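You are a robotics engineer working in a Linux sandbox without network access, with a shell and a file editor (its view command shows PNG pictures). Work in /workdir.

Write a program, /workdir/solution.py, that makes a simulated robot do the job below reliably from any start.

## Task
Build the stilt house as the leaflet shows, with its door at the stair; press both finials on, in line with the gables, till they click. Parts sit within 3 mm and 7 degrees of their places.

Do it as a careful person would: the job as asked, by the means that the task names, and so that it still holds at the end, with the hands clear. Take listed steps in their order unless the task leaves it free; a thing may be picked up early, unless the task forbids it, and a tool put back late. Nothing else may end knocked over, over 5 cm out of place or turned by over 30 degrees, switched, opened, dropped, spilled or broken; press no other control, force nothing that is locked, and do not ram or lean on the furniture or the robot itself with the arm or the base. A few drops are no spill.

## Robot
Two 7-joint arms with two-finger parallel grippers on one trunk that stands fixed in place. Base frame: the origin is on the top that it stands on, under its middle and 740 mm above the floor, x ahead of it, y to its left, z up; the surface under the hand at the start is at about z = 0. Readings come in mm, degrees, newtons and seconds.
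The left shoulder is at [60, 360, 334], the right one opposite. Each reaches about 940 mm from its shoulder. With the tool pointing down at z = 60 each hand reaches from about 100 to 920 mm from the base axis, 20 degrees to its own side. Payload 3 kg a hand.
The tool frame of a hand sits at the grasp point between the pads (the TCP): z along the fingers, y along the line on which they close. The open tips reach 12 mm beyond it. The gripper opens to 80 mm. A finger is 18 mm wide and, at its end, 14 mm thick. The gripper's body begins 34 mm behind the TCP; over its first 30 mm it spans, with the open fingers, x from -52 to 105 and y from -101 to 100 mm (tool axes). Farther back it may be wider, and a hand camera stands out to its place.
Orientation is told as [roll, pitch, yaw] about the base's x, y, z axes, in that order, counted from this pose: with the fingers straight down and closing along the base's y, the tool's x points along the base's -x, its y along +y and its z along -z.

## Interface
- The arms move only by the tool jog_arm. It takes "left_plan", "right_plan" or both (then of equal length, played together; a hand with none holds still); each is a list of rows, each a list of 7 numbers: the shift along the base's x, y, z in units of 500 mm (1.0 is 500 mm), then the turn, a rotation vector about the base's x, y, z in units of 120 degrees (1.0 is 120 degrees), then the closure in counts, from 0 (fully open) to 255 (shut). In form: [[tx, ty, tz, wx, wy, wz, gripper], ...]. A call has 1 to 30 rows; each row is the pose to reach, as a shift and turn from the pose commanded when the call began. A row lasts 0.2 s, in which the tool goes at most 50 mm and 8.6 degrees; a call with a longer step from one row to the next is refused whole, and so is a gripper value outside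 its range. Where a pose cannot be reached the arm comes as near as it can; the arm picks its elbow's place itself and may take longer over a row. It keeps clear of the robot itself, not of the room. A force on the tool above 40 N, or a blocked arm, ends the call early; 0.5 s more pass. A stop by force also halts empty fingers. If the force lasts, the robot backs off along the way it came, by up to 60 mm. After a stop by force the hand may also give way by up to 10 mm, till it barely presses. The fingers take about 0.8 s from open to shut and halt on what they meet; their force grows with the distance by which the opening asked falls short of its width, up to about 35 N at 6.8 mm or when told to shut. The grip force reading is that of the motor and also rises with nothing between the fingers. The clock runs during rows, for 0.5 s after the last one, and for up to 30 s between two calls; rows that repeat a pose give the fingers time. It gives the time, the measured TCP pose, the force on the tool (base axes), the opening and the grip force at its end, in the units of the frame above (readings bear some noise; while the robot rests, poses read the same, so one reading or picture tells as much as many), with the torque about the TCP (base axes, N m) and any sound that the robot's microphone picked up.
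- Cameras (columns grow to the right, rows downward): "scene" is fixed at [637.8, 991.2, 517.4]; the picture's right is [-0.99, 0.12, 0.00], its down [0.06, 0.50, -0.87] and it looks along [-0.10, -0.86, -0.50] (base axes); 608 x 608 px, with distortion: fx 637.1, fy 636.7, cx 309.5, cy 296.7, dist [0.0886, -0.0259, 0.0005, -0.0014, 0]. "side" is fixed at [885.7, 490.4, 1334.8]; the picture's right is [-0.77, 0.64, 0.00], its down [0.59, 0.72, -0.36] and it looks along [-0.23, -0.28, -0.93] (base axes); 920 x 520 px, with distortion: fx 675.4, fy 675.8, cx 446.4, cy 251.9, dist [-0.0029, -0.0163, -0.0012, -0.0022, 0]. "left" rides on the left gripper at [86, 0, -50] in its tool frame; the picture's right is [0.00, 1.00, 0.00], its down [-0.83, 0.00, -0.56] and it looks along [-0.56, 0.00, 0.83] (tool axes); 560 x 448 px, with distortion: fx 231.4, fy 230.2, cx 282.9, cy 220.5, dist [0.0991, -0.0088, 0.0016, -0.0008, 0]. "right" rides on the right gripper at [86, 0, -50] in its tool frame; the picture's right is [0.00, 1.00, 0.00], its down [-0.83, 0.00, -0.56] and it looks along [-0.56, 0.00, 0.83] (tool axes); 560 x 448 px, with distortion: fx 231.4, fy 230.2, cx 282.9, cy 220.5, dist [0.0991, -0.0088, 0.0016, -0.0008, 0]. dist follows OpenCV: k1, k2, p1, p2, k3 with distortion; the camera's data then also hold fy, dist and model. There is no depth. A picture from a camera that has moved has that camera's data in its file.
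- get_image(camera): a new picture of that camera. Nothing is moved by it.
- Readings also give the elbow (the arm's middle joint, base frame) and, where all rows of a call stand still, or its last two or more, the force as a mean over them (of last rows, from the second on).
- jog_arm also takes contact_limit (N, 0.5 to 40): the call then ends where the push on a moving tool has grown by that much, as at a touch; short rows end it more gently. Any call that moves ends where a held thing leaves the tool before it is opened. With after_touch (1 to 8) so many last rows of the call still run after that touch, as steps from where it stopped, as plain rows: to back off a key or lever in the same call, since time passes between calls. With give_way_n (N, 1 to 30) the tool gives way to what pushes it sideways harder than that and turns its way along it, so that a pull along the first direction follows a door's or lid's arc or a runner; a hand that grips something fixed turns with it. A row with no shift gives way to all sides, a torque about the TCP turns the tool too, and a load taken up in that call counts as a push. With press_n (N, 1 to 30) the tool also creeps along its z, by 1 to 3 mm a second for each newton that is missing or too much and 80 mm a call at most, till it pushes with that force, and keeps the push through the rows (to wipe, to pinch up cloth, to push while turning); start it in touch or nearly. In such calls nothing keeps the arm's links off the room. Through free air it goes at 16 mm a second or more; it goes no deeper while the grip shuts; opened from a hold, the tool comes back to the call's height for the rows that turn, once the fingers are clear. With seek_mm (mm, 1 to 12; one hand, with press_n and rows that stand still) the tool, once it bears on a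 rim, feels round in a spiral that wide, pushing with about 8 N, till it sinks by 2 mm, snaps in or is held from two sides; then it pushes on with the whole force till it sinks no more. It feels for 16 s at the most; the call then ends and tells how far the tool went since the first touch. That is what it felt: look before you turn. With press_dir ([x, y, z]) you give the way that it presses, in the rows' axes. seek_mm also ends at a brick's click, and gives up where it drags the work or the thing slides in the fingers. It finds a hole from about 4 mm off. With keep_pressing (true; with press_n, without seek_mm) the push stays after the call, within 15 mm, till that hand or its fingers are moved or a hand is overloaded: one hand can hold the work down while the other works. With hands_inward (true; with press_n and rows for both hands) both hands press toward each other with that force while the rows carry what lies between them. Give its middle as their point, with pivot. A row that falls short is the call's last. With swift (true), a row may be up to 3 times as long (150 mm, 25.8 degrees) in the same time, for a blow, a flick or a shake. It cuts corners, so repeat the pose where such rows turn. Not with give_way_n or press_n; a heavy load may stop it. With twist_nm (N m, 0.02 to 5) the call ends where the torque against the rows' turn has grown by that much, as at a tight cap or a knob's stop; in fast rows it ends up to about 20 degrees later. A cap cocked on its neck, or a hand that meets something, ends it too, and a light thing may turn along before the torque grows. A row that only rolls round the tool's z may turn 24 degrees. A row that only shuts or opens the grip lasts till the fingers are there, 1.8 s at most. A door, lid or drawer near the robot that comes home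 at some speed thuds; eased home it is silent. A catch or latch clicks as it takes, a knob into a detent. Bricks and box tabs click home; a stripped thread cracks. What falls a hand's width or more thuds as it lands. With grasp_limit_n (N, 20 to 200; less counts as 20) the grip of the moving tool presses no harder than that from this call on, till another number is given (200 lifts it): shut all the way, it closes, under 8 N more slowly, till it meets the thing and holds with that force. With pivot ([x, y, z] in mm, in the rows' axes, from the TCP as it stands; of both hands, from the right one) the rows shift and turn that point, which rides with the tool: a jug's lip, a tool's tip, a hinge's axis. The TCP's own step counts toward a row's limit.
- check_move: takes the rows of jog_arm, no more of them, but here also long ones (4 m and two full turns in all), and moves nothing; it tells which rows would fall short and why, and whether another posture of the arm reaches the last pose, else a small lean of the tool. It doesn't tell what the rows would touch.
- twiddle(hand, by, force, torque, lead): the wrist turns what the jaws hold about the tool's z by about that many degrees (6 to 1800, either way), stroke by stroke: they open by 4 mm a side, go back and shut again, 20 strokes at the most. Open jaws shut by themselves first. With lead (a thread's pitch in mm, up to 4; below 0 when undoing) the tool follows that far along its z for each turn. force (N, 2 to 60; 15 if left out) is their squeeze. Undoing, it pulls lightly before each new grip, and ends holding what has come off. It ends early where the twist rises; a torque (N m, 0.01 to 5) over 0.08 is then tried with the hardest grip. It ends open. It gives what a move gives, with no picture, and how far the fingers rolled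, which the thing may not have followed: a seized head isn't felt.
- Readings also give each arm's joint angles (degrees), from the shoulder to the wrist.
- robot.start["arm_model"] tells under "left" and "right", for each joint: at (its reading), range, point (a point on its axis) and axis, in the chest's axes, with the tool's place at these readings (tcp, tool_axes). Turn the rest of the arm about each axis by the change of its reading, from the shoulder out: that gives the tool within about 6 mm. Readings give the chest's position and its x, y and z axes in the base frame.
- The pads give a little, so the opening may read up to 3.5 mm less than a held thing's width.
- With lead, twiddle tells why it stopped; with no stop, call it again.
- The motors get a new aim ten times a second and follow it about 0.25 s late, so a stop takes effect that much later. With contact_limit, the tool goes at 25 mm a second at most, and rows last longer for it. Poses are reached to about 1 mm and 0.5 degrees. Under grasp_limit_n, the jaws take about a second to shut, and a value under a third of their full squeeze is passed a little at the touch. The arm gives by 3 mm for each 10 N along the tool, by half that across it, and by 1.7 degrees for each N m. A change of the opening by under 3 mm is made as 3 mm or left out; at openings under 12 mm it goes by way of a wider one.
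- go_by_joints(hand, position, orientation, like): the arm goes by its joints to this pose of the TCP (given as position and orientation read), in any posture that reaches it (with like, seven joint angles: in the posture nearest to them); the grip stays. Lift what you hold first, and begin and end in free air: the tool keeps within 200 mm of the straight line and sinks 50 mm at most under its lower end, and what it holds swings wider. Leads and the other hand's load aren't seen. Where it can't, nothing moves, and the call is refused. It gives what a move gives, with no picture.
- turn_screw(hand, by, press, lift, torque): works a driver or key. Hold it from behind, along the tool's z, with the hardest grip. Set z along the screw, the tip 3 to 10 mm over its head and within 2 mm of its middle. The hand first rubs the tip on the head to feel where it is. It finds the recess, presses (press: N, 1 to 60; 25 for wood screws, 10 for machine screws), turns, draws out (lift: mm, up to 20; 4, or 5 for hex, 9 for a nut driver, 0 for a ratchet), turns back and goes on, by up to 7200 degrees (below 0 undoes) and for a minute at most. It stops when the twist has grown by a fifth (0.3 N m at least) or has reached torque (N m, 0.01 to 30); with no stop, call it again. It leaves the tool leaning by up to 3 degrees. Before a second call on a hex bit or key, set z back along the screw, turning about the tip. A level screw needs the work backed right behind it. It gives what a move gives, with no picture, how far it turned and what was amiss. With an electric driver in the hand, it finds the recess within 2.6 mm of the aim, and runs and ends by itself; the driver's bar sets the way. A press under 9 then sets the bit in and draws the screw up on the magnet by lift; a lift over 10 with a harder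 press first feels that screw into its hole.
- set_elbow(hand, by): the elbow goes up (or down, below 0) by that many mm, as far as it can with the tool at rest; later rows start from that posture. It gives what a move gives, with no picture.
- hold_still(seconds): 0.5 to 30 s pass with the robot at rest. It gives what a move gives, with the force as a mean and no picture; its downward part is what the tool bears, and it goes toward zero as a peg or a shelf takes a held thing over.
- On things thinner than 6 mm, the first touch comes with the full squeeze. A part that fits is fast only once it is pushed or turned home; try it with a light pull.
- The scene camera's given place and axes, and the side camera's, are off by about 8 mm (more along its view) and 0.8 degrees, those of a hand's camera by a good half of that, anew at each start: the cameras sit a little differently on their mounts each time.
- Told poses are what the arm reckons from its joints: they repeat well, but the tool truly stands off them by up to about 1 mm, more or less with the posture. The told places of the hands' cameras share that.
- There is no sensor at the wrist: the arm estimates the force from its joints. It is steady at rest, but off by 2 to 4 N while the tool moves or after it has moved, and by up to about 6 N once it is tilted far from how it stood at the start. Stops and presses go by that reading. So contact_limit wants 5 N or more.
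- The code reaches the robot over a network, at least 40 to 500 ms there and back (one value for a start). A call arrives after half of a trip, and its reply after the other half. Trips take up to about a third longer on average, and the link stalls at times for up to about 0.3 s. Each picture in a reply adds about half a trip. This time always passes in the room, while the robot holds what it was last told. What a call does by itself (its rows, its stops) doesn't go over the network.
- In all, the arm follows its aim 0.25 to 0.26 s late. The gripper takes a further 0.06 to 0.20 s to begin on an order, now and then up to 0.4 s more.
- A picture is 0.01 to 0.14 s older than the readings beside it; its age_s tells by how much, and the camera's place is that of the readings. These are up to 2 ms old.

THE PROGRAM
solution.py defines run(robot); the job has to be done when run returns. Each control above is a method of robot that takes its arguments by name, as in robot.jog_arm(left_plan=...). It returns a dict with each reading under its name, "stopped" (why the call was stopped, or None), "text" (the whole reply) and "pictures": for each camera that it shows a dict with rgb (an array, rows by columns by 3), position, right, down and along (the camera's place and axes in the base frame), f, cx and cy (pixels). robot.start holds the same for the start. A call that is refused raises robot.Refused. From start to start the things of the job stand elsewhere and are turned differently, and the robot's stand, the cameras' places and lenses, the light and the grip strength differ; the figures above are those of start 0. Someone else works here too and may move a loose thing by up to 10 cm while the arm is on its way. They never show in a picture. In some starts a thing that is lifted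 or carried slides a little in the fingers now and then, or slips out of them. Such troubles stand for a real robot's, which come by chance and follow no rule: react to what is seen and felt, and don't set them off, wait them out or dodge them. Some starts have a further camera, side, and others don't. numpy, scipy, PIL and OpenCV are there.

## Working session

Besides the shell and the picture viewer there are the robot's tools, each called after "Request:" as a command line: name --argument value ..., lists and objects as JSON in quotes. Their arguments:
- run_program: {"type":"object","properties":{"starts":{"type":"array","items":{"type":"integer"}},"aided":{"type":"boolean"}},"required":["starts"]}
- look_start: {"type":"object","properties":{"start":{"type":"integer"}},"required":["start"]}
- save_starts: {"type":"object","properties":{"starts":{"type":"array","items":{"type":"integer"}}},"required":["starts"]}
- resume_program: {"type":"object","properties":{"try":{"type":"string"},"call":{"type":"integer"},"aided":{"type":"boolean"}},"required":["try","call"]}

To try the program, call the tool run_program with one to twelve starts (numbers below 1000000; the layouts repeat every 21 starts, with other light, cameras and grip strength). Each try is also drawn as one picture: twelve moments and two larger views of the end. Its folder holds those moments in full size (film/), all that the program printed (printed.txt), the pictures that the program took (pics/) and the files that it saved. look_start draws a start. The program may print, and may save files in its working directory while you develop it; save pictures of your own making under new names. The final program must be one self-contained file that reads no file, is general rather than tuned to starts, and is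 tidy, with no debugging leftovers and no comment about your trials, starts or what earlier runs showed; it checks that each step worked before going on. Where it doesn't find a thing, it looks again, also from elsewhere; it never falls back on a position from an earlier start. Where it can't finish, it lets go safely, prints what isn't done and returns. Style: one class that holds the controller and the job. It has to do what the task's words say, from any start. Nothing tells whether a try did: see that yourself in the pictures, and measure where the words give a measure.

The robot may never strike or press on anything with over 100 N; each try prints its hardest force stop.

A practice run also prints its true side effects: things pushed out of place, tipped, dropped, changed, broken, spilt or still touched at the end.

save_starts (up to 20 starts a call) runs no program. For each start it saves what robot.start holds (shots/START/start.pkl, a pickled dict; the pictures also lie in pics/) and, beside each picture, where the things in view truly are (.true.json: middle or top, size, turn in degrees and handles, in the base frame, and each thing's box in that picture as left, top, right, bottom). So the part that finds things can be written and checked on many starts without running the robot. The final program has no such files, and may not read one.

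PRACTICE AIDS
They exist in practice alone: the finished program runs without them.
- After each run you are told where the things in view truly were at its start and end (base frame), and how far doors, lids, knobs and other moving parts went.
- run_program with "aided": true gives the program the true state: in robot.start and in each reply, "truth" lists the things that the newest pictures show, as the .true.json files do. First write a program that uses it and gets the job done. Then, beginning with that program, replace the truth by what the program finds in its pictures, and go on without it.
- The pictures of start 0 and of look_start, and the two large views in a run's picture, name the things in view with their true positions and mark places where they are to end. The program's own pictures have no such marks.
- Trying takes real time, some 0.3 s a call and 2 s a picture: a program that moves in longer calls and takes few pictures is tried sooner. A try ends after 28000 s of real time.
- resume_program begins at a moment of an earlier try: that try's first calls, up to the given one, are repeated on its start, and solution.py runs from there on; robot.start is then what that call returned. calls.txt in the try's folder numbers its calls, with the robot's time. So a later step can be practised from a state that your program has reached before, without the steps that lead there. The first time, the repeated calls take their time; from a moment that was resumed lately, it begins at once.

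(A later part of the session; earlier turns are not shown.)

Request:
run_program --starts '[66,73,81,84,86,88,89,91,92,93,99,100]'

```text
start 66: the program ran to its end; ended at 925 s after 465 calls; force stops 0; side effects: none; picture: runs/024_start66/film.png
truly, at the start (base frame, mm): garden board middle [603.0, 128.0, 9.0], turned 84.0 degrees; stilt middle [592.0, -195.0, 42.0], turned 90.0 degrees; stilt middle [544.0, -195.0, 42.0], turned 90.0 degrees; stilt middle [496.0, -195.0, 42.0], turned 90.0 degrees; stilt middle [448.0, -195.0, 42.0], turned 90.0 degrees; house floor middle [551.0, 334.0, 18.0], turned -14.0 degrees; window wall middle [558.0, -60.0, 37.0], turned 90.0 degrees; door wall middle [613.0, -60.0, 37.0], turned 90.0 degrees; gable middle [503.0, -60.0, 58.0], turned 90.0 degrees; gable middle [448.0, -60.0, 58.0], turned 90.0 degrees; tiled stair middle [382.0, 311.0, 29.0], turned 20.0 degrees; model jar middle [481.0, 495.0, 17.0], turned -77.0 degrees; house roof middle [630.0, 564.0, 45.0], turned -63.0 degrees; crossed finial middle [366.0, 497.0, 8.0], turned -11.0 degrees; crossed finial middle [382.0, 195.0, 8.0], turned -4.0 degrees; leaflet middle [220.0, 58.0, 133.0], turned 83.0 degrees
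truly, at the end (base frame, mm): garden board middle [603.0, 128.0, 9.0], turned 84.0 degrees; stilt middle [554.0, 89.0, 42.0], turned -97.0 degrees; stilt middle [564.0, 177.0, 41.0], turned -96.0 degrees; stilt middle [596.0, 84.0, 42.0], turned -96.0 degrees; stilt middle [606.0, 172.0, 42.0], turned -97.0 degrees; house floor middle [580.0, 130.0, 84.0], turned -96.0 degrees; window wall middle [545.0, 134.0, 95.0], turned 84.0 degrees; door wall middle [616.0, 126.0, 95.0], turned 84.0 degrees; gable middle [574.0, 71.0, 116.0], turned 174.0 degrees; gable middle [587.0, 190.0, 116.0], turned 174.0 degrees; tiled stair middle [656.0, 122.0, 42.0], turned 84.0 degrees; model jar middle [670.0, 168.0, 30.0], turned 107.0 degrees; house roof middle [580.0, 130.0, 151.0], turned -96.0 degrees; crossed finial middle [587.0, 187.0, 205.0], turned 84.0 degrees; crossed finial middle [574.0, 74.0, 205.0], turned -96.0 degrees
Trying again: the floor is not where it was.
Trying again: the floor has left the fingers.
END clock 925 cpu 112 real 1080 calls 465
MISHAPS [('floor', 2)] OPEN []

start 73: the program ran to its end; ended at 831 s after 469 calls; force stops 0; side effects: none; picture: runs/024_start73/film.png
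truly, at the start (base frame, mm): garden board middle [504.0, 81.0, 9.0], turned -6.0 degrees; stilt middle [542.0, -245.0, 42.0], turned 90.0 degrees; stilt middle [494.0, -245.0, 42.0], turned 90.0 degrees; stilt middle [446.0, -245.0, 42.0], turned 90.0 degrees; stilt middle [398.0, -245.0, 42.0], turned 90.0 degrees; house floor middle [618.0, 364.0, 18.0], turned -66.0 degrees; window wall middle [508.0, -110.0, 37.0], turned 90.0 degrees; door wall middle [563.0, -110.0, 37.0], turned 90.0 degrees; gable middle [453.0, -110.0, 58.0], turned 90.0 degrees; gable middle [398.0, -110.0, 58.0], turned 90.0 degrees; tiled stair middle [514.0, 527.0, 29.0], turned -100.0 degrees; model jar middle [303.0, 562.0, 17.0], turned 26.0 degrees; house roof middle [436.0, 314.0, 45.0], turned 90.0 degrees; crossed finial middle [250.0, 318.0, 8.0], turned 12.0 degrees; crossed finial middle [338.0, 406.0, 8.0], turned 176.0 degrees; leaflet middle [230.0, 62.0, 133.0], turned 94.0 degrees
truly, at the end (base frame, mm): garden board middle [504.0, 82.0, 9.0], turned -6.0 degrees; stilt middle [465.0, 131.0, 42.0], turned 84.0 degrees; stilt middle [552.0, 121.0, 41.0], turned -96.0 degrees; stilt middle [460.0, 89.0, 42.0], turned 174.0 degrees; stilt middle [548.0, 79.0, 42.0], turned 174.0 degrees; house floor middle [507.0, 105.0, 84.0], turned -6.0 degrees; window wall middle [511.0, 141.0, 95.0], turned 174.0 degrees; door wall middle [503.0, 70.0, 95.0], turned 174.0 degrees; gable middle [447.0, 112.0, 116.0], turned 84.0 degrees; gable middle [565.0, 99.0, 116.0], turned 84.0 degrees; tiled stair middle [498.0, 29.0, 42.0], turned -6.0 degrees; model jar middle [544.0, 15.0, 30.0], turned -167.0 degrees; house roof middle [507.0, 105.0, 151.0], turned 174.0 degrees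; crossed finial middle [564.0, 99.0, 205.0], turned -6.0 degrees; crossed finial middle [451.0, 112.0, 205.0], turned 174.0 degrees
END clock 831 cpu 127 real 1077 calls 469
MISHAPS [] OPEN []

start 81: the program ran to its end; ended at 780 s after 455 calls; force stops 0; side effects: none; picture: runs/024_start81/film.png
truly, at the start (base frame, mm): garden board middle [486.0, 65.0, 9.0], turned 3.0 degrees; stilt middle [592.0, -245.0, 42.0], turned 90.0 degrees; stilt middle [544.0, -245.0, 42.0], turned 90.0 degrees; stilt middle [496.0, -245.0, 42.0], turned 90.0 degrees; stilt middle [448.0, -245.0, 42.0], turned 90.0 degrees; house floor middle [541.0, 288.0, 18.0], turned -34.0 degrees; window wall middle [558.0, -110.0, 37.0], turned 90.0 degrees; door wall middle [613.0, -110.0, 37.0], turned 90.0 degrees; gable middle [503.0, -110.0, 58.0], turned 90.0 degrees; gable middle [448.0, -110.0, 58.0], turned 90.0 degrees; tiled stair middle [482.0, 536.0, 29.0], turned -102.0 degrees; model jar middle [407.0, 294.0, 17.0], turned 41.0 degrees; house roof middle [624.0, 500.0, 45.0], turned -65.0 degrees; crossed finial middle [337.0, 382.0, 8.0], turned -103.0 degrees; crossed finial middle [260.0, 453.0, 8.0], turned -148.0 degrees; leaflet middle [265.0, 39.0, 133.0], turned 91.0 degrees
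truly, at the end (base frame, mm): garden board middle [486.0, 65.0, 9.0], turned 3.0 degrees; stilt middle [440.0, 107.0, 42.0], turned 93.0 degrees; stilt middle [528.0, 111.0, 41.0], turned 93.0 degrees; stilt middle [442.0, 65.0, 41.0], turned -177.0 degrees; stilt middle [530.0, 69.0, 42.0], turned -177.0 degrees; house floor middle [486.0, 88.0, 84.0], turned 3.0 degrees; window wall middle [484.0, 123.0, 95.0], turned -177.0 degrees; door wall middle [488.0, 52.0, 95.0], turned 3.0 degrees; gable middle [426.0, 84.0, 116.0], turned 93.0 degrees; gable middle [545.0, 90.0, 116.0], turned 93.0 degrees; tiled stair middle [489.0, 12.0, 42.0], turned 3.0 degrees; model jar middle [537.0, 6.0, 30.0], turned -113.0 degrees; house roof middle [487.0, 87.0, 151.0], turned 3.0 degrees; crossed finial middle [430.0, 85.0, 205.0], turned -177.0 degrees; crossed finial middle [543.0, 90.0, 205.0], turned 3.0 degrees
Trying again: the finial has slid too far in the fingers.
Trying again: the finial had to be laid down as it hung.
END clock 780 cpu 145 real 1085 calls 455
MISHAPS [('finial', 2)] OPEN []

start 84: the program ran to its end; ended at 750 s after 427 calls; force stops 0; side effects: none; picture: runs/024_start84/film.png
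truly, at the start (base frame, mm): garden board middle [557.0, 97.0, 9.0], turned -162.0 degrees; stilt middle [592.0, -245.0, 42.0], turned 90.0 degrees; stilt middle [544.0, -245.0, 42.0], turned 90.0 degrees; stilt middle [496.0, -245.0, 42.0], turned 90.0 degrees; stilt middle [448.0, -245.0, 42.0], turned 90.0 degrees; house floor middle [618.0, 347.0, 18.0], turned 59.0 degrees; window wall middle [558.0, -110.0, 37.0], turned 90.0 degrees; door wall middle [613.0, -110.0, 37.0], turned 90.0 degrees; gable middle [503.0, -110.0, 58.0], turned 90.0 degrees; gable middle [448.0, -110.0, 58.0], turned 90.0 degrees; tiled stair middle [703.0, 481.0, 29.0], turned 53.0 degrees; model jar middle [622.0, 570.0, 17.0], turned -62.0 degrees; house roof middle [447.0, 314.0, 45.0], turned 90.0 degrees; crossed finial middle [426.0, 436.0, 8.0], turned -115.0 degrees; crossed finial middle [316.0, 353.0, 8.0], turned 172.0 degrees; leaflet middle [224.0, 53.0, 133.0], turned 102.0 degrees
truly, at the end (base frame, mm): garden board middle [557.0, 97.0, 9.0], turned -162.0 degrees; stilt middle [612.0, 69.0, 41.0], turned 108.0 degrees; stilt middle [529.0, 42.0, 42.0], turned 108.0 degrees; stilt middle [599.0, 109.0, 42.0], turned 18.0 degrees; stilt middle [516.0, 82.0, 41.0], turned 18.0 degrees; house floor middle [564.0, 76.0, 84.0], turned 18.0 degrees; window wall middle [575.0, 42.0, 95.0], turned 18.0 degrees; door wall middle [553.0, 109.0, 95.0], turned 18.0 degrees; gable middle [621.0, 94.0, 116.0], turned 108.0 degrees; gable middle [507.0, 58.0, 116.0], turned 108.0 degrees; tiled stair middle [541.0, 148.0, 42.0], turned -162.0 degrees; model jar middle [493.0, 141.0, 30.0], turned -107.0 degrees; house roof middle [565.0, 76.0, 151.0], turned 18.0 degrees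; crossed finial middle [620.0, 94.0, 205.0], turned 18.0 degrees; crossed finial middle [511.0, 59.0, 205.0], turned -162.0 degrees
END clock 750 cpu 114 real 1029 calls 427
MISHAPS [] OPEN []

start 86: the program ran to its end; ended at 663 s after 415 calls; force stops 0; side effects: none; picture: runs/024_start86/film.png
truly, at the start (base frame, mm): garden board middle [596.0, 83.0, 9.0], turned -177.0 degrees; stilt middle [592.0, -245.0, 42.0], turned 90.0 degrees; stilt middle [544.0, -245.0, 42.0], turned 90.0 degrees; stilt middle [496.0, -245.0, 42.0], turned 90.0 degrees; stilt middle [448.0, -245.0, 42.0], turned 90.0 degrees; house floor middle [454.0, 576.0, 18.0], turned -166.0 degrees; window wall middle [558.0, -110.0, 37.0], turned 90.0 degrees; door wall middle [613.0, -110.0, 37.0], turned 90.0 degrees; gable middle [503.0, -110.0, 58.0], turned 90.0 degrees; gable middle [448.0, -110.0, 58.0], turned 90.0 degrees; tiled stair middle [681.0, 505.0, 29.0], turned -171.0 degrees; model jar middle [328.0, 324.0, 17.0], turned -153.0 degrees; house roof middle [488.0, 315.0, 45.0], turned -12.0 degrees; crossed finial middle [683.0, 262.0, 8.0], turned 32.0 degrees; crossed finial middle [659.0, 414.0, 8.0], turned -72.0 degrees; leaflet middle [213.0, 33.0, 133.0], turned 94.0 degrees
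truly, at the end (base frame, mm): garden board middle [596.0, 83.0, 9.0], turned -177.0 degrees; stilt middle [643.0, 42.0, 42.0], turned 93.0 degrees; stilt middle [555.0, 37.0, 42.0], turned 93.0 degrees; stilt middle [640.0, 84.0, 42.0], turned -177.0 degrees; stilt middle [553.0, 79.0, 42.0], turned -177.0 degrees; house floor middle [598.0, 61.0, 84.0], turned -178.0 degrees; window wall middle [599.0, 25.0, 95.0], turned 2.0 degrees; door wall middle [596.0, 96.0, 95.0], turned 2.0 degrees; gable middle [657.0, 63.0, 116.0], turned 93.0 degrees; gable middle [538.0, 58.0, 116.0], turned 93.0 degrees; tiled stair middle [594.0, 137.0, 42.0], turned -177.0 degrees; model jar middle [547.0, 143.0, 30.0], turned 2.0 degrees; house roof middle [597.0, 61.0, 151.0], turned 2.0 degrees; crossed finial middle [654.0, 63.0, 205.0], turned 3.0 degrees; crossed finial middle [540.0, 58.0, 205.0], turned -177.0 degrees
END clock 663 cpu 103 real 944 calls 415
MISHAPS [] OPEN []

start 88: the program ran to its end; ended at 793 s after 428 calls; force stops 0; side effects: none; picture: runs/024_start88/film.png
truly, at the start (base frame, mm): garden board middle [577.0, 110.0, 9.0], turned -11.0 degrees; stilt middle [592.0, -245.0, 42.0], turned 90.0 degrees; stilt middle [544.0, -245.0, 42.0], turned 90.0 degrees; stilt middle [496.0, -245.0, 42.0], turned 90.0 degrees; stilt middle [448.0, -245.0, 42.0], turned 90.0 degrees; house floor middle [611.0, 331.0, 18.0], turned 85.0 degrees; window wall middle [558.0, -110.0, 37.0], turned 90.0 degrees; door wall middle [613.0, -110.0, 37.0], turned 90.0 degrees; gable middle [503.0, -110.0, 58.0], turned 90.0 degrees; gable middle [448.0, -110.0, 58.0], turned 90.0 degrees; tiled stair middle [572.0, 469.0, 29.0], turned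 -18.0 degrees; model jar middle [709.0, 332.0, 17.0], turned -131.0 degrees; house roof middle [410.0, 343.0, 45.0], turned 175.0 degrees; crossed finial middle [701.0, 388.0, 8.0], turned 153.0 degrees; crossed finial middle [513.0, 588.0, 8.0], turned -95.0 degrees; leaflet middle [216.0, 4.0, 133.0], turned 105.0 degrees
truly, at the end (base frame, mm): garden board middle [577.0, 110.0, 9.0], turned -11.0 degrees; stilt middle [542.0, 162.0, 42.0], turned 79.0 degrees; stilt middle [629.0, 145.0, 42.0], turned 79.0 degrees; stilt middle [534.0, 120.0, 42.0], turned 169.0 degrees; stilt middle [621.0, 103.0, 42.0], turned 169.0 degrees; house floor middle [582.0, 133.0, 84.0], turned -11.0 degrees; window wall middle [588.0, 168.0, 95.0], turned 169.0 degrees; door wall middle [575.0, 98.0, 95.0], turned 169.0 degrees; gable middle [523.0, 144.0, 116.0], turned -101.0 degrees; gable middle [640.0, 121.0, 116.0], turned -101.0 degrees; tiled stair middle [567.0, 58.0, 42.0], turned -11.0 degrees; model jar middle [611.0, 41.0, 30.0], turned -166.0 degrees; house roof middle [581.0, 133.0, 151.0], turned 169.0 degrees; crossed finial middle [525.0, 144.0, 205.0], turned 169.0 degrees; crossed finial middle [637.0, 122.0, 205.0], turned -11.0 degrees
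Trying again: the stilt has slid too far in the fingers.
END clock 793 cpu 103 real 1045 calls 428
MISHAPS [('stilt', 1)] OPEN []

start 89: the program ran to its end; ended at 704 s after 414 calls; force stops 0; side effects: none; picture: runs/024_start89/film.png
truly, at the start (base frame, mm): garden board middle [531.0, 60.0, 9.0], turned 90.0 degrees; stilt middle [592.0, -245.0, 42.0], turned 90.0 degrees; stilt middle [544.0, -245.0, 42.0], turned 90.0 degrees; stilt middle [496.0, -245.0, 42.0], turned 90.0 degrees; stilt middle [448.0, -245.0, 42.0], turned 90.0 degrees; house floor middle [653.0, 346.0, 18.0], turned 79.0 degrees; window wall middle [558.0, -110.0, 37.0], turned 90.0 degrees; door wall middle [613.0, -110.0, 37.0], turned 90.0 degrees; gable middle [503.0, -110.0, 58.0], turned 90.0 degrees; gable middle [448.0, -110.0, 58.0], turned 90.0 degrees; tiled stair middle [500.0, 511.0, 29.0], turned -151.0 degrees; model jar middle [711.0, 218.0, 17.0], turned -113.0 degrees; house roof middle [455.0, 342.0, 45.0], turned -44.0 degrees; crossed finial middle [325.0, 384.0, 8.0], turned 99.0 degrees; crossed finial middle [631.0, 493.0, 8.0], turned -87.0 degrees
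truly, at the end (base frame, mm): garden board middle [531.0, 60.0, 9.0], turned 90.0 degrees; stilt middle [487.0, 16.0, 42.0], turned 91.0 degrees; stilt middle [486.0, 104.0, 41.0], turned 90.0 degrees; stilt middle [529.0, 16.0, 41.0], turned 90.0 degrees; stilt middle [528.0, 104.0, 42.0], turned -90.0 degrees; house floor middle [508.0, 60.0, 84.0], turned -90.0 degrees; window wall middle [472.0, 60.0, 95.0], turned 90.0 degrees; door wall middle [543.0, 60.0, 95.0], turned 90.0 degrees; gable middle [508.0, 1.0, 116.0], turned 0.0 degrees; gable middle [507.0, 119.0, 116.0], turned 0.0 degrees; tiled stair middle [584.0, 60.0, 42.0], turned 91.0 degrees; model jar middle [593.0, 107.0, 30.0], turned 109.0 degrees; house roof middle [508.0, 60.0, 151.0], turned -90.0 degrees; crossed finial middle [508.0, 117.0, 205.0], turned 90.0 degrees; crossed finial middle [508.0, 3.0, 205.0], turned -90.0 degrees
END clock 704 cpu 111 real 960 calls 414
MISHAPS [] OPEN []

start 91: the program ran to its end; ended at 657 s after 356 calls; force stops 0; side effects: hut steps is still touched; picture: runs/024_start91/film.png
truly, at the start (base frame, mm): garden board middle [494.0, 94.0, 9.0], turned 63.0 degrees; stilt middle [592.0, -245.0, 42.0], turned 90.0 degrees; stilt middle [544.0, -245.0, 42.0], turned 90.0 degrees; stilt middle [496.0, -245.0, 42.0], turned 90.0 degrees; stilt middle [448.0, -245.0, 42.0], turned 90.0 degrees; house floor middle [645.0, 379.0, 18.0], turned -86.0 degrees; window wall middle [558.0, -110.0, 37.0], turned 90.0 degrees; door wall middle [613.0, -110.0, 37.0], turned 90.0 degrees; gable middle [503.0, -110.0, 58.0], turned 90.0 degrees; gable middle [448.0, -110.0, 58.0], turned 90.0 degrees; tiled stair middle [635.0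, 511.0, 29.0], turned -115.0 degrees; model jar middle [667.0, 185.0, 17.0], turned -29.0 degrees; house roof middle [489.0, 322.0, 45.0], turned 92.0 degrees; crossed finial middle [511.0, 567.0, 8.0], turned -172.0 degrees; crossed finial middle [526.0, 475.0, 8.0], turned -149.0 degrees; leaflet middle [205.0, 83.0, 133.0], turned 91.0 degrees
truly, at the end (base frame, mm): garden board middle [495.0, 95.0, 9.0], turned 62.0 degrees; stilt middle [435.0, 76.0, 42.0], turned 63.0 degrees; stilt middle [476.0, 154.0, 42.0], turned 63.0 degrees; stilt middle [473.0, 57.0, 42.0], turned -118.0 degrees; stilt middle [513.0, 134.0, 42.0], turned -117.0 degrees; house floor middle [474.0, 105.0, 84.0], turned 63.0 degrees; window wall middle [443.0, 121.0, 95.0], turned 63.0 degrees; door wall middle [506.0, 89.0, 95.0], turned 63.0 degrees; gable middle [447.0, 52.0, 116.0], turned -28.0 degrees; gable middle [502.0, 158.0, 116.0], turned 153.0 degrees; tiled stair middle [541.0, 70.0, 54.0], turned 62.0 degrees; model jar middle [571.0, 108.0, 30.0], turned 177.0 degrees; house roof middle [489.0, 322.0, 45.0], turned 92.0 degrees; crossed finial middle [511.0, 567.0, 8.0], turned -172.0 degrees; crossed finial middle [526.0, 475.0, 8.0], turned -149.0 degrees; leaflet middle [205.0, 83.0, 133.0], turned 91.0 degrees
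Trying again: the stair does not go in.
Trying again: the stair has slid too far in the fingers.
Trying again: the left hand finds no way.
Trying again: the left hand finds no way.
Trying again: the left hand finds no way.
Trying again: the left hand finds no way.
Trying again: the left hand finds no way.
Not done, since the left hand finds no way. Not in place: stair, roof, finial, finial.
END clock 657 cpu 172 real 1013 calls 356
MISHAPS [('stair', 8)] OPEN ['stair', 'roof', 'finial', 'finial']

start 92: the program ran to its end; ended at 794 s after 428 calls; force stops 0; side effects: none; picture: runs/024_start92/film.png
truly, at the start (base frame, mm): garden board middle [581.0, 100.0, 9.0], turned -127.0 degrees; stilt middle [592.0, -245.0, 42.0], turned 90.0 degrees; stilt middle [544.0, -245.0, 42.0], turned 90.0 degrees; stilt middle [496.0, -245.0, 42.0], turned 90.0 degrees; stilt middle [448.0, -245.0, 42.0], turned 90.0 degrees; house floor middle [317.0, 461.0, 18.0], turned 9.0 degrees; window wall middle [558.0, -110.0, 37.0], turned 90.0 degrees; door wall middle [613.0, -110.0, 37.0], turned 90.0 degrees; gable middle [503.0, -110.0, 58.0], turned 90.0 degrees; gable middle [448.0, -110.0, 58.0], turned 90.0 degrees; tiled stair middle [514.0, 536.0, 29.0], turned -136.0 degrees; model jar middle [377.0, 144.0, 17.0], turned -135.0 degrees; house roof middle [445.0, 323.0, 45.0], turned -176.0 degrees; crossed finial middle [657.0, 489.0, 8.0], turned 13.0 degrees; crossed finial middle [279.0, 351.0, 8.0], turned 109.0 degrees; leaflet middle [200.0, 84.0, 133.0], turned 91.0 degrees
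truly, at the end (base frame, mm): garden board middle [581.0, 100.0, 9.0], turned -127.0 degrees; stilt middle [643.0, 110.0, 41.0], turned 54.0 degrees; stilt middle [591.0, 39.0, 42.0], turned -127.0 degrees; stilt middle [609.0, 135.0, 42.0], turned 53.0 degrees; stilt middle [557.0, 64.0, 42.0], turned 53.0 degrees; house floor middle [600.0, 87.0, 84.0], turned 53.0 degrees; window wall middle [629.0, 66.0, 95.0], turned 53.0 degrees; door wall middle [572.0, 108.0, 95.0], turned 53.0 degrees; gable middle [637.0, 135.0, 116.0], turned 143.0 degrees; gable middle [565.0, 39.0, 116.0], turned -37.0 degrees; tiled stair middle [539.0, 132.0, 42.0], turned -127.0 degrees; model jar middle [503.0, 100.0, 30.0], turned -29.0 degrees; house roof middle [602.0, 88.0, 151.0], turned -127.0 degrees; crossed finial middle [636.0, 134.0, 205.0], turned 53.0 degrees; crossed finial middle [568.0, 43.0, 205.0], turned 53.0 degrees
Trying again: the finial has slid too far in the fingers.
END clock 793 cpu 123 real 1047 calls 428
MISHAPS [('finial', 1)] OPEN []

start 93: the program ran to its end; ended at 845 s after 489 calls; force stops 0; side effects: none; picture: runs/024_start93/film.png
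truly, at the start (base frame, mm): garden board middle [598.0, 88.0, 9.0], turned 96.0 degrees; stilt middle [592.0, -245.0, 42.0], turned 90.0 degrees; stilt middle [544.0, -245.0, 42.0], turned 90.0 degrees; stilt middle [496.0, -245.0, 42.0], turned 90.0 degrees; stilt middle [448.0, -245.0, 42.0], turned 90.0 degrees; house floor middle [610.0, 314.0, 18.0], turned 100.0 degrees; window wall middle [558.0, -110.0, 37.0], turned 90.0 degrees; door wall middle [613.0, -110.0, 37.0], turned 90.0 degrees; gable middle [503.0, -110.0, 58.0], turned 90.0 degrees; gable middle [448.0, -110.0, 58.0], turned 90.0 degrees; tiled stair middle [636.0, 434.0, 29.0], turned -66.0 degrees; model jar middle [432.0, 256.0, 17.0], turned -46.0 degrees; house roof middle [401.0, 414.0, 45.0], turned 176.0 degrees; crossed finial middle [558.0, 496.0, 8.0], turned -91.0 degrees; crossed finial middle [519.0, 399.0, 8.0], turned 92.0 degrees; leaflet middle [220.0, 77.0, 133.0], turned 77.0 degrees
truly, at the end (base frame, mm): garden board middle [598.0, 89.0, 9.0], turned 96.0 degrees; stilt middle [559.0, 40.0, 42.0], turned 97.0 degrees; stilt middle [549.0, 128.0, 41.0], turned -84.0 degrees; stilt middle [601.0, 44.0, 42.0], turned -84.0 degrees; stilt middle [591.0, 132.0, 42.0], turned -84.0 degrees; house floor middle [575.0, 86.0, 84.0], turned 96.0 degrees; window wall middle [539.0, 83.0, 95.0], turned 96.0 degrees; door wall middle [610.0, 91.0, 95.0], turned 96.0 degrees; gable middle [581.0, 28.0, 116.0], turned 6.0 degrees; gable middle [568.0, 145.0, 116.0], turned -174.0 degrees; tiled stair middle [651.0, 94.0, 42.0], turned 96.0 degrees; model jar middle [654.0, 142.0, 30.0], turned -88.0 degrees; house roof middle [575.0, 87.0, 151.0], turned 96.0 degrees; crossed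 finial middle [581.0, 30.0, 205.0], turned 96.0 degrees; crossed finial middle [569.0, 144.0, 205.0], turned 96.0 degrees
Trying again: the floor has left the fingers.
Trying again: the stair does not go in.
Trying again: the left hand finds no way.
Trying again: the finial has slid too far in the fingers.
END clock 845 cpu 129 real 1112 calls 489
MISHAPS [('floor', 1), ('stair', 2), ('finial', 1)] OPEN []

start 99: the program ran to its end; ended at 689 s after 420 calls; force stops 0; side effects: none; picture: runs/024_start99/film.png
truly, at the start (base frame, mm): garden board middle [551.0, 65.0, 9.0], turned 6.0 degrees; stilt middle [592.0, -245.0, 42.0], turned 90.0 degrees; stilt middle [544.0, -245.0, 42.0], turned 90.0 degrees; stilt middle [496.0, -245.0, 42.0], turned 90.0 degrees; stilt middle [448.0, -245.0, 42.0], turned 90.0 degrees; house floor middle [656.0, 509.0, 18.0], turned -84.0 degrees; window wall middle [558.0, -110.0, 37.0], turned 90.0 degrees; door wall middle [613.0, -110.0, 37.0], turned 90.0 degrees; gable middle [503.0, -110.0, 58.0], turned 90.0 degrees; gable middle [448.0, -110.0, 58.0], turned 90.0 degrees; tiled stair middle [713.0, 342.0, 29.0], turned 80.0 degrees; model jar middle [283.0, 291.0, 17.0], turned -135.0 degrees; house roof middle [574.0, 317.0, 45.0], turned 87.0 degrees; crossed finial middle [411.0, 478.0, 8.0], turned 3.0 degrees; crossed finial middle [234.0, 442.0, 8.0], turned -28.0 degrees
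truly, at the end (base frame, mm): garden board middle [552.0, 65.0, 9.0], turned 5.0 degrees; stilt middle [504.0, 105.0, 42.0], turned 95.0 degrees; stilt middle [592.0, 113.0, 41.0], turned 95.0 degrees; stilt middle [508.0, 63.0, 42.0], turned -175.0 degrees; stilt middle [596.0, 71.0, 42.0], turned -175.0 degrees; house floor middle [550.0, 88.0, 84.0], turned 5.0 degrees; window wall middle [547.0, 123.0, 95.0], turned -175.0 degrees; door wall middle [553.0, 53.0, 95.0], turned 5.0 degrees; gable middle [490.0, 83.0, 116.0], turned 95.0 degrees; gable middle [610.0, 93.0, 116.0], turned 95.0 degrees; tiled stair middle [557.0, 12.0, 42.0], turned 6.0 degrees; model jar middle [605.0, 7.0, 30.0], turned 124.0 degrees; house roof middle [551.0, 88.0, 151.0], turned 5.0 degrees; crossed finial middle [494.0, 83.0, 205.0], turned -175.0 degrees; crossed finial middle [608.0, 93.0, 205.0], turned 5.0 degrees
END clock 688 cpu 114 real 956 calls 420
MISHAPS [] OPEN []

start 100: the program ran to its end; ended at 917 s after 526 calls; force stops 0; side effects: none; picture: runs/024_start100/film.png
truly, at the start (base frame, mm): garden board middle [523.0, 101.0, 9.0], turned -170.0 degrees; stilt middle [592.0, -245.0, 42.0], turned 90.0 degrees; stilt middle [544.0, -245.0, 42.0], turned 90.0 degrees; stilt middle [496.0, -245.0, 42.0], turned 90.0 degrees; stilt middle [448.0, -245.0, 42.0], turned 90.0 degrees; house floor middle [646.0, 445.0, 18.0], turned 126.0 degrees; window wall middle [558.0, -110.0, 37.0], turned 90.0 degrees; door wall middle [613.0, -110.0, 37.0], turned 90.0 degrees; gable middle [503.0, -110.0, 58.0], turned 90.0 degrees; gable middle [448.0, -110.0, 58.0], turned 90.0 degrees; tiled stair middle [518.0, 477.0, 29.0], turned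 -134.0 degrees; model jar middle [452.0, 537.0, 17.0], turned -107.0 degrees; house roof middle [461.0, 349.0, 45.0], turned 89.0 degrees; crossed finial middle [305.0, 371.0, 8.0], turned -137.0 degrees; crossed finial middle [632.0, 265.0, 8.0], turned 71.0 degrees
truly, at the end (base frame, mm): garden board middle [524.0, 101.0, 9.0], turned -170.0 degrees; stilt middle [575.0, 65.0, 41.0], turned 100.0 degrees; stilt middle [488.0, 50.0, 41.0], turned 100.0 degrees; stilt middle [567.0, 107.0, 42.0], turned -170.0 degrees; stilt middle [481.0, 92.0, 42.0], turned 10.0 degrees; house floor middle [528.0, 79.0, 84.0], turned -170.0 degrees; window wall middle [535.0, 44.0, 95.0], turned 10.0 degrees; door wall middle [522.0, 114.0, 95.0], turned -170.0 degrees; gable middle [586.0, 89.0, 116.0], turned 100.0 degrees; gable middle [470.0, 68.0, 116.0], turned 100.0 degrees; tiled stair middle [514.0, 154.0, 42.0], turned -170.0 degrees; model jar middle [467.0, 155.0, 30.0], turned -132.0 degrees; house roof middle [529.0, 78.0, 151.0], turned 10.0 degrees; crossed finial middle [472.0, 68.0, 205.0], turned -170.0 degrees; crossed finial middle [585.0, 88.0, 205.0], turned 10.0 degrees
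Trying again: the stilt has left the fingers.
Trying again: the gable has left the fingers.
Trying again: the stair is not felt where it was seen.
Trying again: the finial is not where it was.
END clock 917 cpu 148 real 1171 calls 526
MISHAPS [('stilt', 1), ('gable', 1), ('stair', 1), ('finial', 1)] OPEN []
```

```bash
cd /workdir; ls runs/024_start91 | grep -v cp_; grep -n "== stair" -A400 runs/024_start91/log.txt | cut -c1-170 | sed 's/stopped=stopped in row.*/stop/' | head -70; echo; sed -n '/== stair/,/== roof/p' runs/024_start93/log.txt | cut -c1-170 | sed 's/stopped=stopped in row.*/stop/'
```

```text
calls.txt
film
film.png
log.txt
pics
printed.txt
replay.pkl
solution.py
73:== stair 10 @call 268 t=464
74- plan left c80 w32 lean 30/30 open 52/38
75- [275] confirm m0.62 [-0.5 -0.1 -0.2] [ 0.  -0.  -0.3]
76- [285] load m0.73/0.77 s1 [ 0.7  0.2 -0. ] [-0.1  0.  -0.2] base [-0.3  0.3  0.1] [-0.   0.  -0.1] vis [256, 105]
77- [288] load m0.73/0.75 s0 [ 0.7 -0.2 -0.5] [0.  0.3 0.1] base [ 0.1 -0.1  0. ] [-0. -0.  0.] vis [248, 106]
78-   [290] jog_arm stop
79- lower 4.6 F [-0.4 -2.  -0.3] off [-0.3  0.2  4.5]
80- [293] load m0.67/0.64 s1 [-0.4  0.2  0.3] [-0.2 -0.6 -0. ] base [ 0. -0.  0.] [ 0. -0.  0.] vis [257, 106]
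81-   [295] jog_arm stop
82- lower 5.4 F [ 0.8 -1.5  0.2] off [ 0.3 -1.1  5.4]
83- [298] load m0.66/0.63 s0 [ 0.2 -0.1 -0. ] [0.1 0.2 0.1] base [ 0. -0.  0.] [0. 0. 0.] vis [248, 105]
84-   [300] jog_arm stop
85- lower 4.1 F [-0.6 -2.5 -2.2] off [ 0.7 -0.6  4.1]
86- [303] load m0.63/0.63 s2 [-1.3  0.2  0.9] [-0.1 -2.2  0.1] base [ 0.1 -0.  -0. ] [-0. -0.  0.] vis [258, 105]
87-   [305] jog_arm stop
88- lower 4.1 F [-0.6  0.1 -0.6] off [-0.2 -0.1  4.1]
89- [308] load m0.75/0.74 s2 [ 0.8 -0.1 -0.8] [-0.1  1.4  0. ] base [0. 0. 0.] [ 0.  0. -0.] vis [249, 105]
90-   [310] jog_arm stop
91- lower 4.0 F [ 0.  -1.6  0.2] off [ 1.2 -0.   4. ]
92- [313] load m0.67/0.65 s2 [-1.5  0.1  0.9] [-0.1 -2.5 -0.1] base [ 0. -0.  0.] [-0. -0.  0.] vis [253, 105]
93-   [315] jog_arm stop
94- lower 5.2 F [-0.1 -1.9  0.1] off [ 0.1 -0.5  5.2]
95- [318] load m0.76/0.76 s0 [0.  0.1 0. ] [-0.  0. -0.] base [-0.  0.  0.] [-0. -0.  0.] vis [259, 104]
96-   [320] jog_arm stop
97- lower 5.2 F [-0.1 -2.  -1.5] off [ 0.6 -0.7  5.2]
98- [323] load m0.73/0.73 s0 [-0.1 -0.1  0.2] [-0.  -0.2 -0. ] base [ 0.1 -0.1  0.1] [ 0. -0.  0.] vis [258, 105]
99-   [325] jog_arm stop
100- lower 5.4 F [-0.7 -4.  -0.2] off [0.4 0.3 5.4]
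101-Trying again: the stair does not go in.
102:== stair 10 @call 326 t=544
103- [329] load m0.70/0.77 s1 [-0.3  0.2 -0.1] [ 0.  -0.1 -0. ] base [-0.   0.1 -0.2] [-0.   0.  -0.2] vis [259, 102]
104- [332] load m0.69/0.71 s0 [ 0.2 -0.2 -0. ] [ 0.1 -0.   0.1] base [-0. -0. -0.] [ 0. -0.  0.] vis [252, 104]
105-   [334] jog_arm stop
106- lower 4.1 F [ 0.2 -1.6 -0.3] off [ 0.4 -0.5  4.1]
107- [337] load m0.75/0.71 s1 [-0.8 -0.2  0.6] [ 0.2 -1.5 -0.1] base [ 0. -0.  0.] [-0. -0. -0.] vis [255, 104]
108-Trying again: the stair has slid too far in the fingers.
109:== stair 10 @call 337 t=557
110-Trying again: the left hand finds no way.
111:== stair 10 @call 339 t=571
112-Trying again: the left hand finds no way.
113:== stair 10 @call 341 t=582
114-Trying again: the left hand finds no way.
115:== stair 10 @call 343 t=593
116-Trying again: the left hand finds no way.
117:== stair 10 @call 345 t=602
118-Trying again: the left hand finds no way.
119:== stair 10 @call 347 t=613
120-Not done, since the left hand finds no way. Not in place: stair, roof, finial, finial.
121-END clock 657 cpu 172 real 1013 calls 356
122-MISHAPS [('stair', 8)] OPEN ['stair', 'roof', 'finial', 'finial']

== stair 10 @call 283 t=486
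 plan left c83 w32 lean 30/30 open 52/38
 [289] confirm m0.68 [-0.2 -0.7  0.3] [-0.   0.   0.1]
 [299] load m0.71/0.71 s1 [ 0.3  0.1 -0.1] [ 0.1  0.2 -0.1] base [-0.2  0.  -0. ] [-0.  -0.  -0.1] vis [262, 108]
 [302] load m0.71/0.72 s0 [-0.1 -0.2  0.1] [ 0.1 -0.1  0.1] base [ 0.1 -0.1 -0.1] [ 0. -0.  0.] vis [252, 126]
   [304] jog_arm stop
 lower 5.3 F [ 3.   0.3 -0.5] off [ 0.6 -0.3  5.3]
 [307] load m0.70/0.71 s0 [-0.1  0.2 -0.1] [-0.  0.  0.] base [ 0. -0. -0.] [ 0. -0. -0.] vis [262, 128]
   [309] jog_arm stop
 lower 5.3 F [2.8 0.7 1.8] off [ 1.1 -0.5  5.3]
 [312] load m0.70/0.71 s0 [ 0.  -0.2  0.1] [0.1 0.  0.1] base [ 0. -0.  0.] [-0.  0. -0.] vis [252, 127]
   [314] jog_arm stop
 lower 5.3 F [ 3.5  0.  -1.1] off [ 0.7 -0.3  5.4]
 [317] load m0.70/0.70 s1 [-0.2  0.   0.1] [-0.  -0.3 -0.1] base [ 0.1 -0.1  0. ] [-0.  0.  0.] vis [252, 127]
   [319] jog_arm stop
 lower 5.1 F [ 2.4 -0.1  0.7] off [ 1.2 -0.1  5.1]
 [322] load m0.69/0.69 s0 [ 0.1  0.  -0.1] [0.  0.2 0. ] base [ 0. -0. -0.] [ 0. -0. -0.] vis [252, 126]
   [324] jog_arm stop
 lower 5.3 F [ 2.3  0.4 -1.4] off [ 0.6 -0.5  5.3]
 [327] load m0.71/0.71 s0 [-0.1  0.1 -0.1] [-0.  0.  0.] base [ 0.  0. -0.] [ 0.  0. -0.] vis [252, 127]
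   [329] jog_arm stop
 lower 5.3 F [ 3.3  0.9 -1.5] off [0.3 0.1 5.3]
 [332] load m0.72/0.71 s1 [0.1 0.  0.1] [-0.1  0.1 -0. ] base [ 0. -0. -0.] [-0.  0. -0.] vis [252, 127]
   [334] jog_arm stop
 lower 4.8 F [4.9 1.1 0.4] off [ 0.7 -0.7  4.8]
 [337] load m0.76/0.76 s0 [-0.1  0.1 -0.1] [-0.1 -0.  -0. ] base [0. 0. 0.] [-0. -0. -0.] vis [261, 128]
   [339] jog_arm stop
 lower 4.7 F [ 3.8  0.  -1.1] off [ 1.  -0.1  4.7]
Trying again: the stair does not go in.
== stair 10 @call 340 t=567
Trying again: the left hand finds no way.
== stair 10 @call 342 t=578
 [347] load m0.61/0.62 s1 [ 0.2 -0.1  0.1] [-0.   0.3  0. ] base None vis [251]
 lower 1.8 F [1.6 0.1 3.2] off [ 0.5 -0.3  1.8]
 put down [630. 420.   0.]
 plan left c141 w32 lean 30/30 open 52/38
 [355] confirm m0.70 [ 0.3 -0.5  0.2] [ 0.  -0.  -0.1]
 [365] load m0.72/0.74 s2 [-0.1 -1.1 -0. ] [0.2 0.1 0.1] base [-0.3  0.1 -0. ] [-0.  0.  0.] vis [260, 110]
 [368] load m0.75/0.74 s1 [-0.2 -0.2 -0.1] [ 0.1 -0.1  0.1] base [ 0.1 -0.1  0. ] [ 0.  0. -0.] vis [251, 128]
 lower 0.3 F [2.9 0.7 2.9] off [ 0.6 -0.   0.3]
 [374] seat m0.79 [0.4 0.2 0.2] [-0.   0.2  0.5]
== roof 11 @call 374 t=635
```

```bash
cd /workdir/dev; cat > /tmp/t1.py <<'E'
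import sys; sys.path.insert(0,'/workdir/dev')
from rp import *
ims=[];L=[]
for name,call in (('024_start93',302),('024_start93',368),('024_start91',288)):
    run,R,SN=records(name)
    s=[s for s in SN if s[2]['call']==call and s[1]=='_load'][-1]
    b,V,T=snap(R,s); t=T[0]; a=b.holder(t)
    print(name,call,(inv(b.board.pose)@t.pose)[:3].round(2).tolist(), a.tool[:3,3],[b.difference(np.eye(4),v.offset) for v in V], b.difference(np.eye(4),a.eye))
    for v in V:
        low=b.changed(t,pose=b.raised(t.pose,-14))
        ims.append(draw(b,v,[t,b.board],crop=[t,low],size=520,pad=8)); L.append(f'{name[-2:]}:{call}')
mosaic([ims[k] for k in (0,2,4,1,3,5)],'/workdir/v/a.png',cols=3,labels=[L[k] for k in (0,2,4,1,3,5)])
E
python /tmp/t1.py
```

```text
024_start93 302 [[1.0, 0.0, -0.0, 0.35], [-0.0, 1.0, -0.0, -53.1], [0.0, 0.0, 1.0, 25.48]] [645.3   93.74  67.15] [(array([-0.03,  0.04,  0.03]), array([-0.01, -0.  ,  0.01])), (array([-0.98, -0.5 , -1.08]), array([-0.02, -0.01, -0.02]))] (array([ 0.28,  2.04, -5.06]), array([-0.2 ,  0.01,  0.45]))
024_start93 368 [[1.0, -0.0, -0.0, -0.0], [0.0, 1.0, 0.0, -53.39], [0.0, -0.0, 1.0, 25.11]] [646.    93.08  66.62] [(array([-0.04,  0.02,  0.03]), array([-0.  , -0.  ,  0.01])), (array([-0.66, -0.64, -1.44]), array([-0.03, -0.06, -0.05]))] (array([ 0.28,  2.04, -5.06]), array([-0.2 ,  0.01,  0.45]))
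024_start91 288 [[1.0, 0.0, -0.0, 0.24], [-0.0, 1.0, 0.0, -54.55], [0.0, -0.0, 1.0, 24.67]] [538.46  72.63  65.46] [(array([-0.03,  0.02,  0.03]), array([-0., -0.,  0.])), (array([-1.  , -0.89, -1.12]), array([ 0.03, -0.1 , -0.05]))] (array([ 0.64, -4.67, -5.71]), array([-0.19, -0.32,  0.28]))
```

View /workdir/v/a.png

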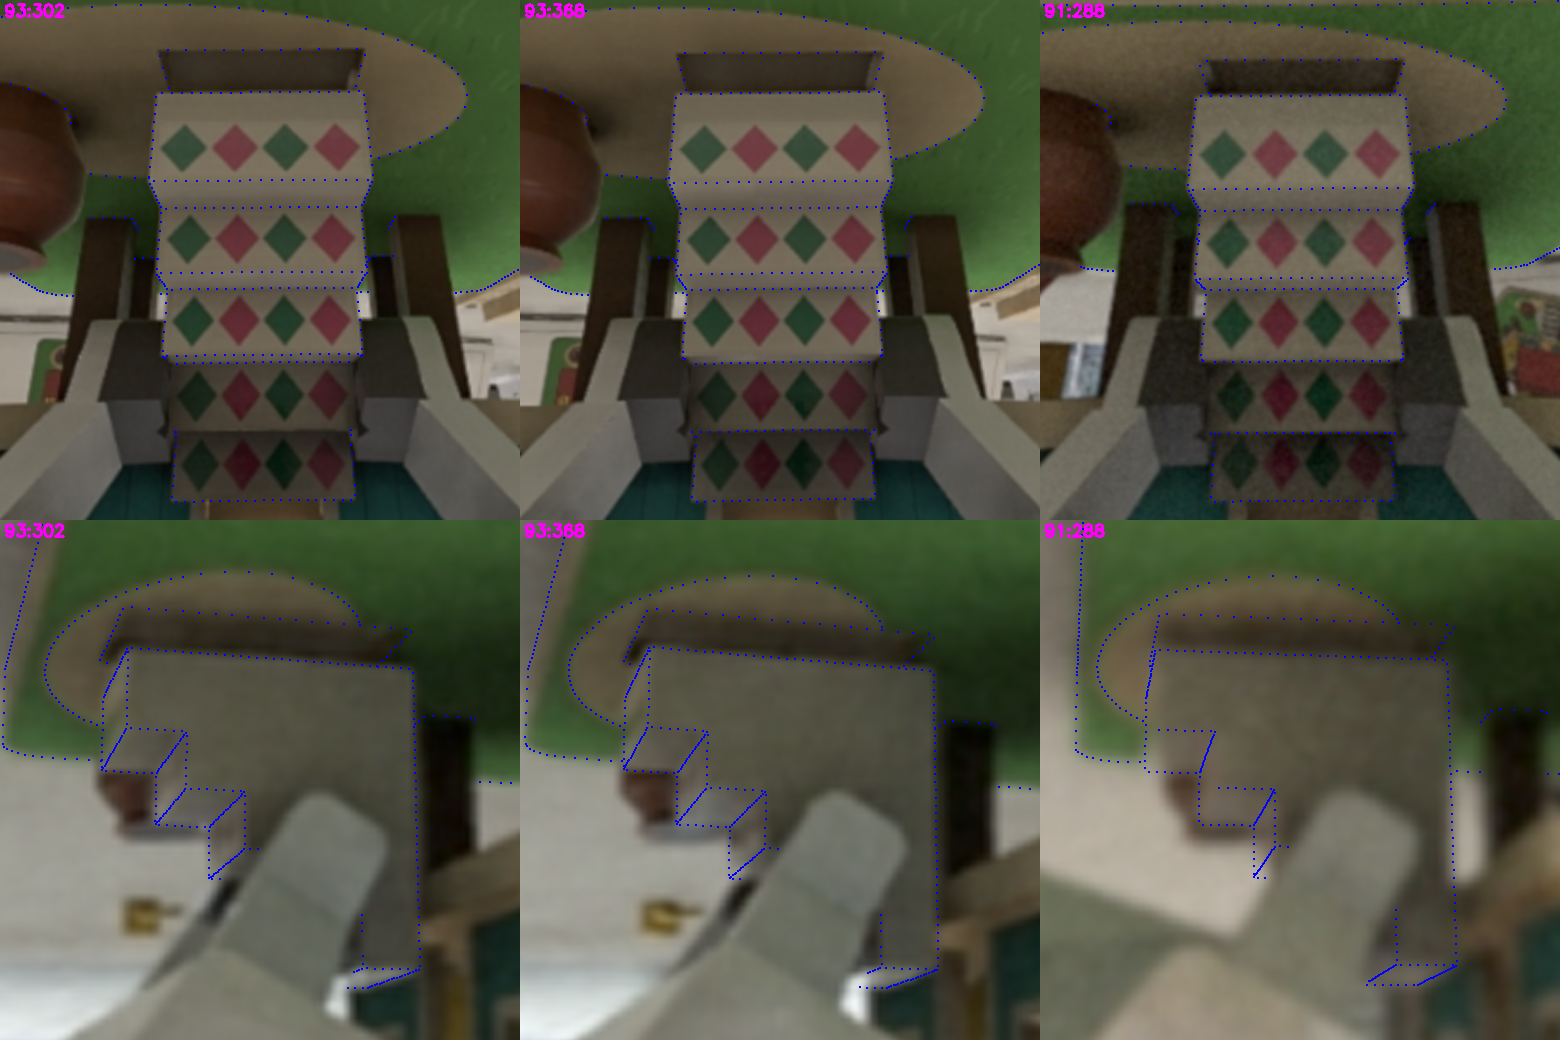

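```bash
cd /workdir/dev; cat > tries.py <<'E'
"""tries.py runs..: tries per insertion"""
import sys,glob,re,collections
D=collections.defaultdict(list)
for r in sys.argv[1:]:
  for f in sorted(glob.glob(f'/workdir/runs/{r}_*/log.txt')):
    kind=None; L=[]; lean=''
    for l in open(f):
        if l.startswith('=='): kind=re.match(r'== (\D+)',l)[1].strip(); L=[]
        if l.startswith(' plan'): lean=l.split('lean ')[1].split()[0].split('/')[1]
        if l.startswith(' lower'): L.append(float(l.split()[1]))
        if l.startswith(' put down'): L=[]
        if (' seat m' in l or 'does not go in' in l) and L: D[kind].append((len(L),f.split('/')[-2][-3:].strip('t'),lean)); L=[]
for k,v in D.items(): print(k,dict(sorted(collections.Counter(x[0] for x in v).items())),[f'{x[1]}:{x[0]}@{x[2]}' for x in v if x[0]>2])
E
python tries.py 021 024; cat > /tmp/t4.py <<'E'
import sys; sys.path.insert(0,'/workdir/dev')
from rp import *
for run in sorted(glob.glob('/workdir/runs/024_*')):
    run,R,SN=records(run); out=[]
    for n,(name,kw,rep) in enumerate(R):
        if kw.get('contact_limit')==8:
            h=[h for h in('left','right') if h+'_plan' in kw][0]; r=np.array(kw[h+'_plan'][-1])
            if abs(rep[h+'_gripper_width']-31.5)<1.5 and abs(r[2]*500+7.8)<1.5: out.append(f"{n}: {r[0]*500:.1f} {r[1]*500:.1f} y{r[5]*120:.1f} t{norm(r[3:5])*120:.1f} {'X' if rep['stopped'] else 'ok'}")
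    print(run[-3:],' | '.join(out))
E
python /tmp/t4.py
```

```text
stilt {1: 56, 2: 17, 3: 1, 4: 5, 8: 1} ['64:4@0', '66:3@0', '73:4@0', '75:8@0', '100:4@0', '100:4@10', '89:4@0']
floor {1: 20} []
window wall {1: 20} []
door wall {1: 20} []
gable {1: 36, 2: 4} []
jar {1: 18, 2: 2} []
stair {1: 9, 2: 6, 4: 2, 8: 2} ['69:4@30', '86:4@30', '91:8@30', '93:8@30']
roof {1: 17} []
finial {1: 33} []
100 375: 0.2 0.3 y0.1 t0.1 X | 380: -0.2 0.0 y-0.3 t0.2 ok
t66 342: 0.4 -0.2 y0.0 t0.3 ok
t73 307: -0.1 0.5 y-0.0 t0.1 ok
t81 296: -0.3 0.0 y-0.2 t0.3 X | 301: -0.2 0.4 y0.1 t0.2 ok
t84 283: -0.2 -0.1 y-0.1 t0.3 X | 288: 0.0 -0.9 y-0.1 t0.4 ok
t86 282: 0.4 -0.9 y0.2 t0.3 X | 287: 0.1 -0.2 y-0.0 t0.3 X | 292: -0.8 -0.1 y0.0 t0.1 X | 297: -0.2 0.6 y0.1 t0.2 ok
t88 309: 0.4 -0.5 y-0.0 t0.2 ok
t89 285: 0.5 -0.1 y0.3 t0.1 ok
t91 290: 0.6 0.0 y0.2 t0.2 X | 295: -0.0 0.2 y0.0 t0.1 X | 300: 0.0 0.1 y-0.3 t0.1 X | 305: 0.3 0.3 y0.2 t0.2 X | 310: 0.1 0.3 y0.1 t0.3 X | 315: 0.6 0.3 y-0.0 t0.3 X | 320: -0.6 0.2 y-0.1 t0.3 X | 325: 0.2 -0.3 y-0.1 t0.2 X | 334: -0.1 -0.3 y0.1 t0.4 X
t92 286: 0.1 0.1 y-0.1 t0.6 X | 291: 1.0 0.2 y0.0 t0.5 ok
t93 304: -0.0 0.2 y0.1 t0.1 X | 309: 0.0 -0.2 y0.2 t0.2 X | 314: -0.0 0.0 y0.2 t0.2 X | 319: 0.2 -0.7 y0.1 t0.1 X | 324: 0.2 -0.4 y-0.4 t0.3 X | 329: -0.1 -0.3 y-0.4 t0.2 X | 334: -0.9 0.3 y-0.0 t0.1 X | 339: 0.2 -0.4 y-0.1 t0.4 X | 370: 0.3 0.1 y0.3 t0.4 ok
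t99 301: 0.1 0.2 y0.1 t0.3 ok
```

```bash
cd /workdir; cat > /tmp/m.py <<'E'
RESUME='/workdir/runs/024_start93/cp_340.pkl'; SEAT=10
def MAIN(s):
    s.seats=s.make_seats(); seat=s.seats[SEAT]; arm=[a for a in s.arms.values() if a.load][0]; twin=np.eye(4); t=arm.load
    rng=np.random.default_rng(1)
    for k in range(8):
      an=k*2.4; r=0.7+0.1*k
      for mode in ('pos','p3','p5'):
        s.hover(arm,seat,twin); b0=s.board.pose
        aim=s.moved(s.home(seat),(r*np.cos(an),r*np.sin(an),0)); h=s.lower(arm,aim,seat.entry); h1=h2=None
        if h>2:
            z0=arm.tool[2,3]; n=24; u=np.arange(1,n+1)/n; c=(0.4+1.6*u)*np.exp(2j*np.pi*3*u); c=np.append(c,0)
            if mode=='pos':
                P=[s.moved(arm.tool,(x.real,x.imag,-0.6-0.9*i/n)) for i,x in enumerate(c)]
                s.note_move(s.robot.jog_arm(**{arm.name+'_plan':s.rows(arm,P)})); h1=h+arm.tool[2,3]-z0
            else:
                P=[s.moved(arm.tool,(x.real,x.imag,0)) for x in c]
                s.note_move(s.robot.jog_arm(**{arm.name+'_plan':s.rows(arm,P)},press_n=int(mode[1]),press_dir=[0,0,-1])); h1=h+arm.tool[2,3]-z0
            F=arm.force
            s.glide(arm,s.raised(arm.tool,-h1-0.8),1.5,contact_limit=8); h2=h+arm.tool[2,3]-z0
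        s.glide(arm,s.raised(arm.tool,8),5); s.both_views(arm)
        print(f'{mode} r{r:.1f} h {h:.1f}', h1 is not None and f'{h1:.1f} F{F[2]:.0f} -> {h2:.1f}','board',dd(s,b0,s.board.pose),loud=True)
E
dev/build.sh dev /tmp/m.py
```

```text
(no output)
```

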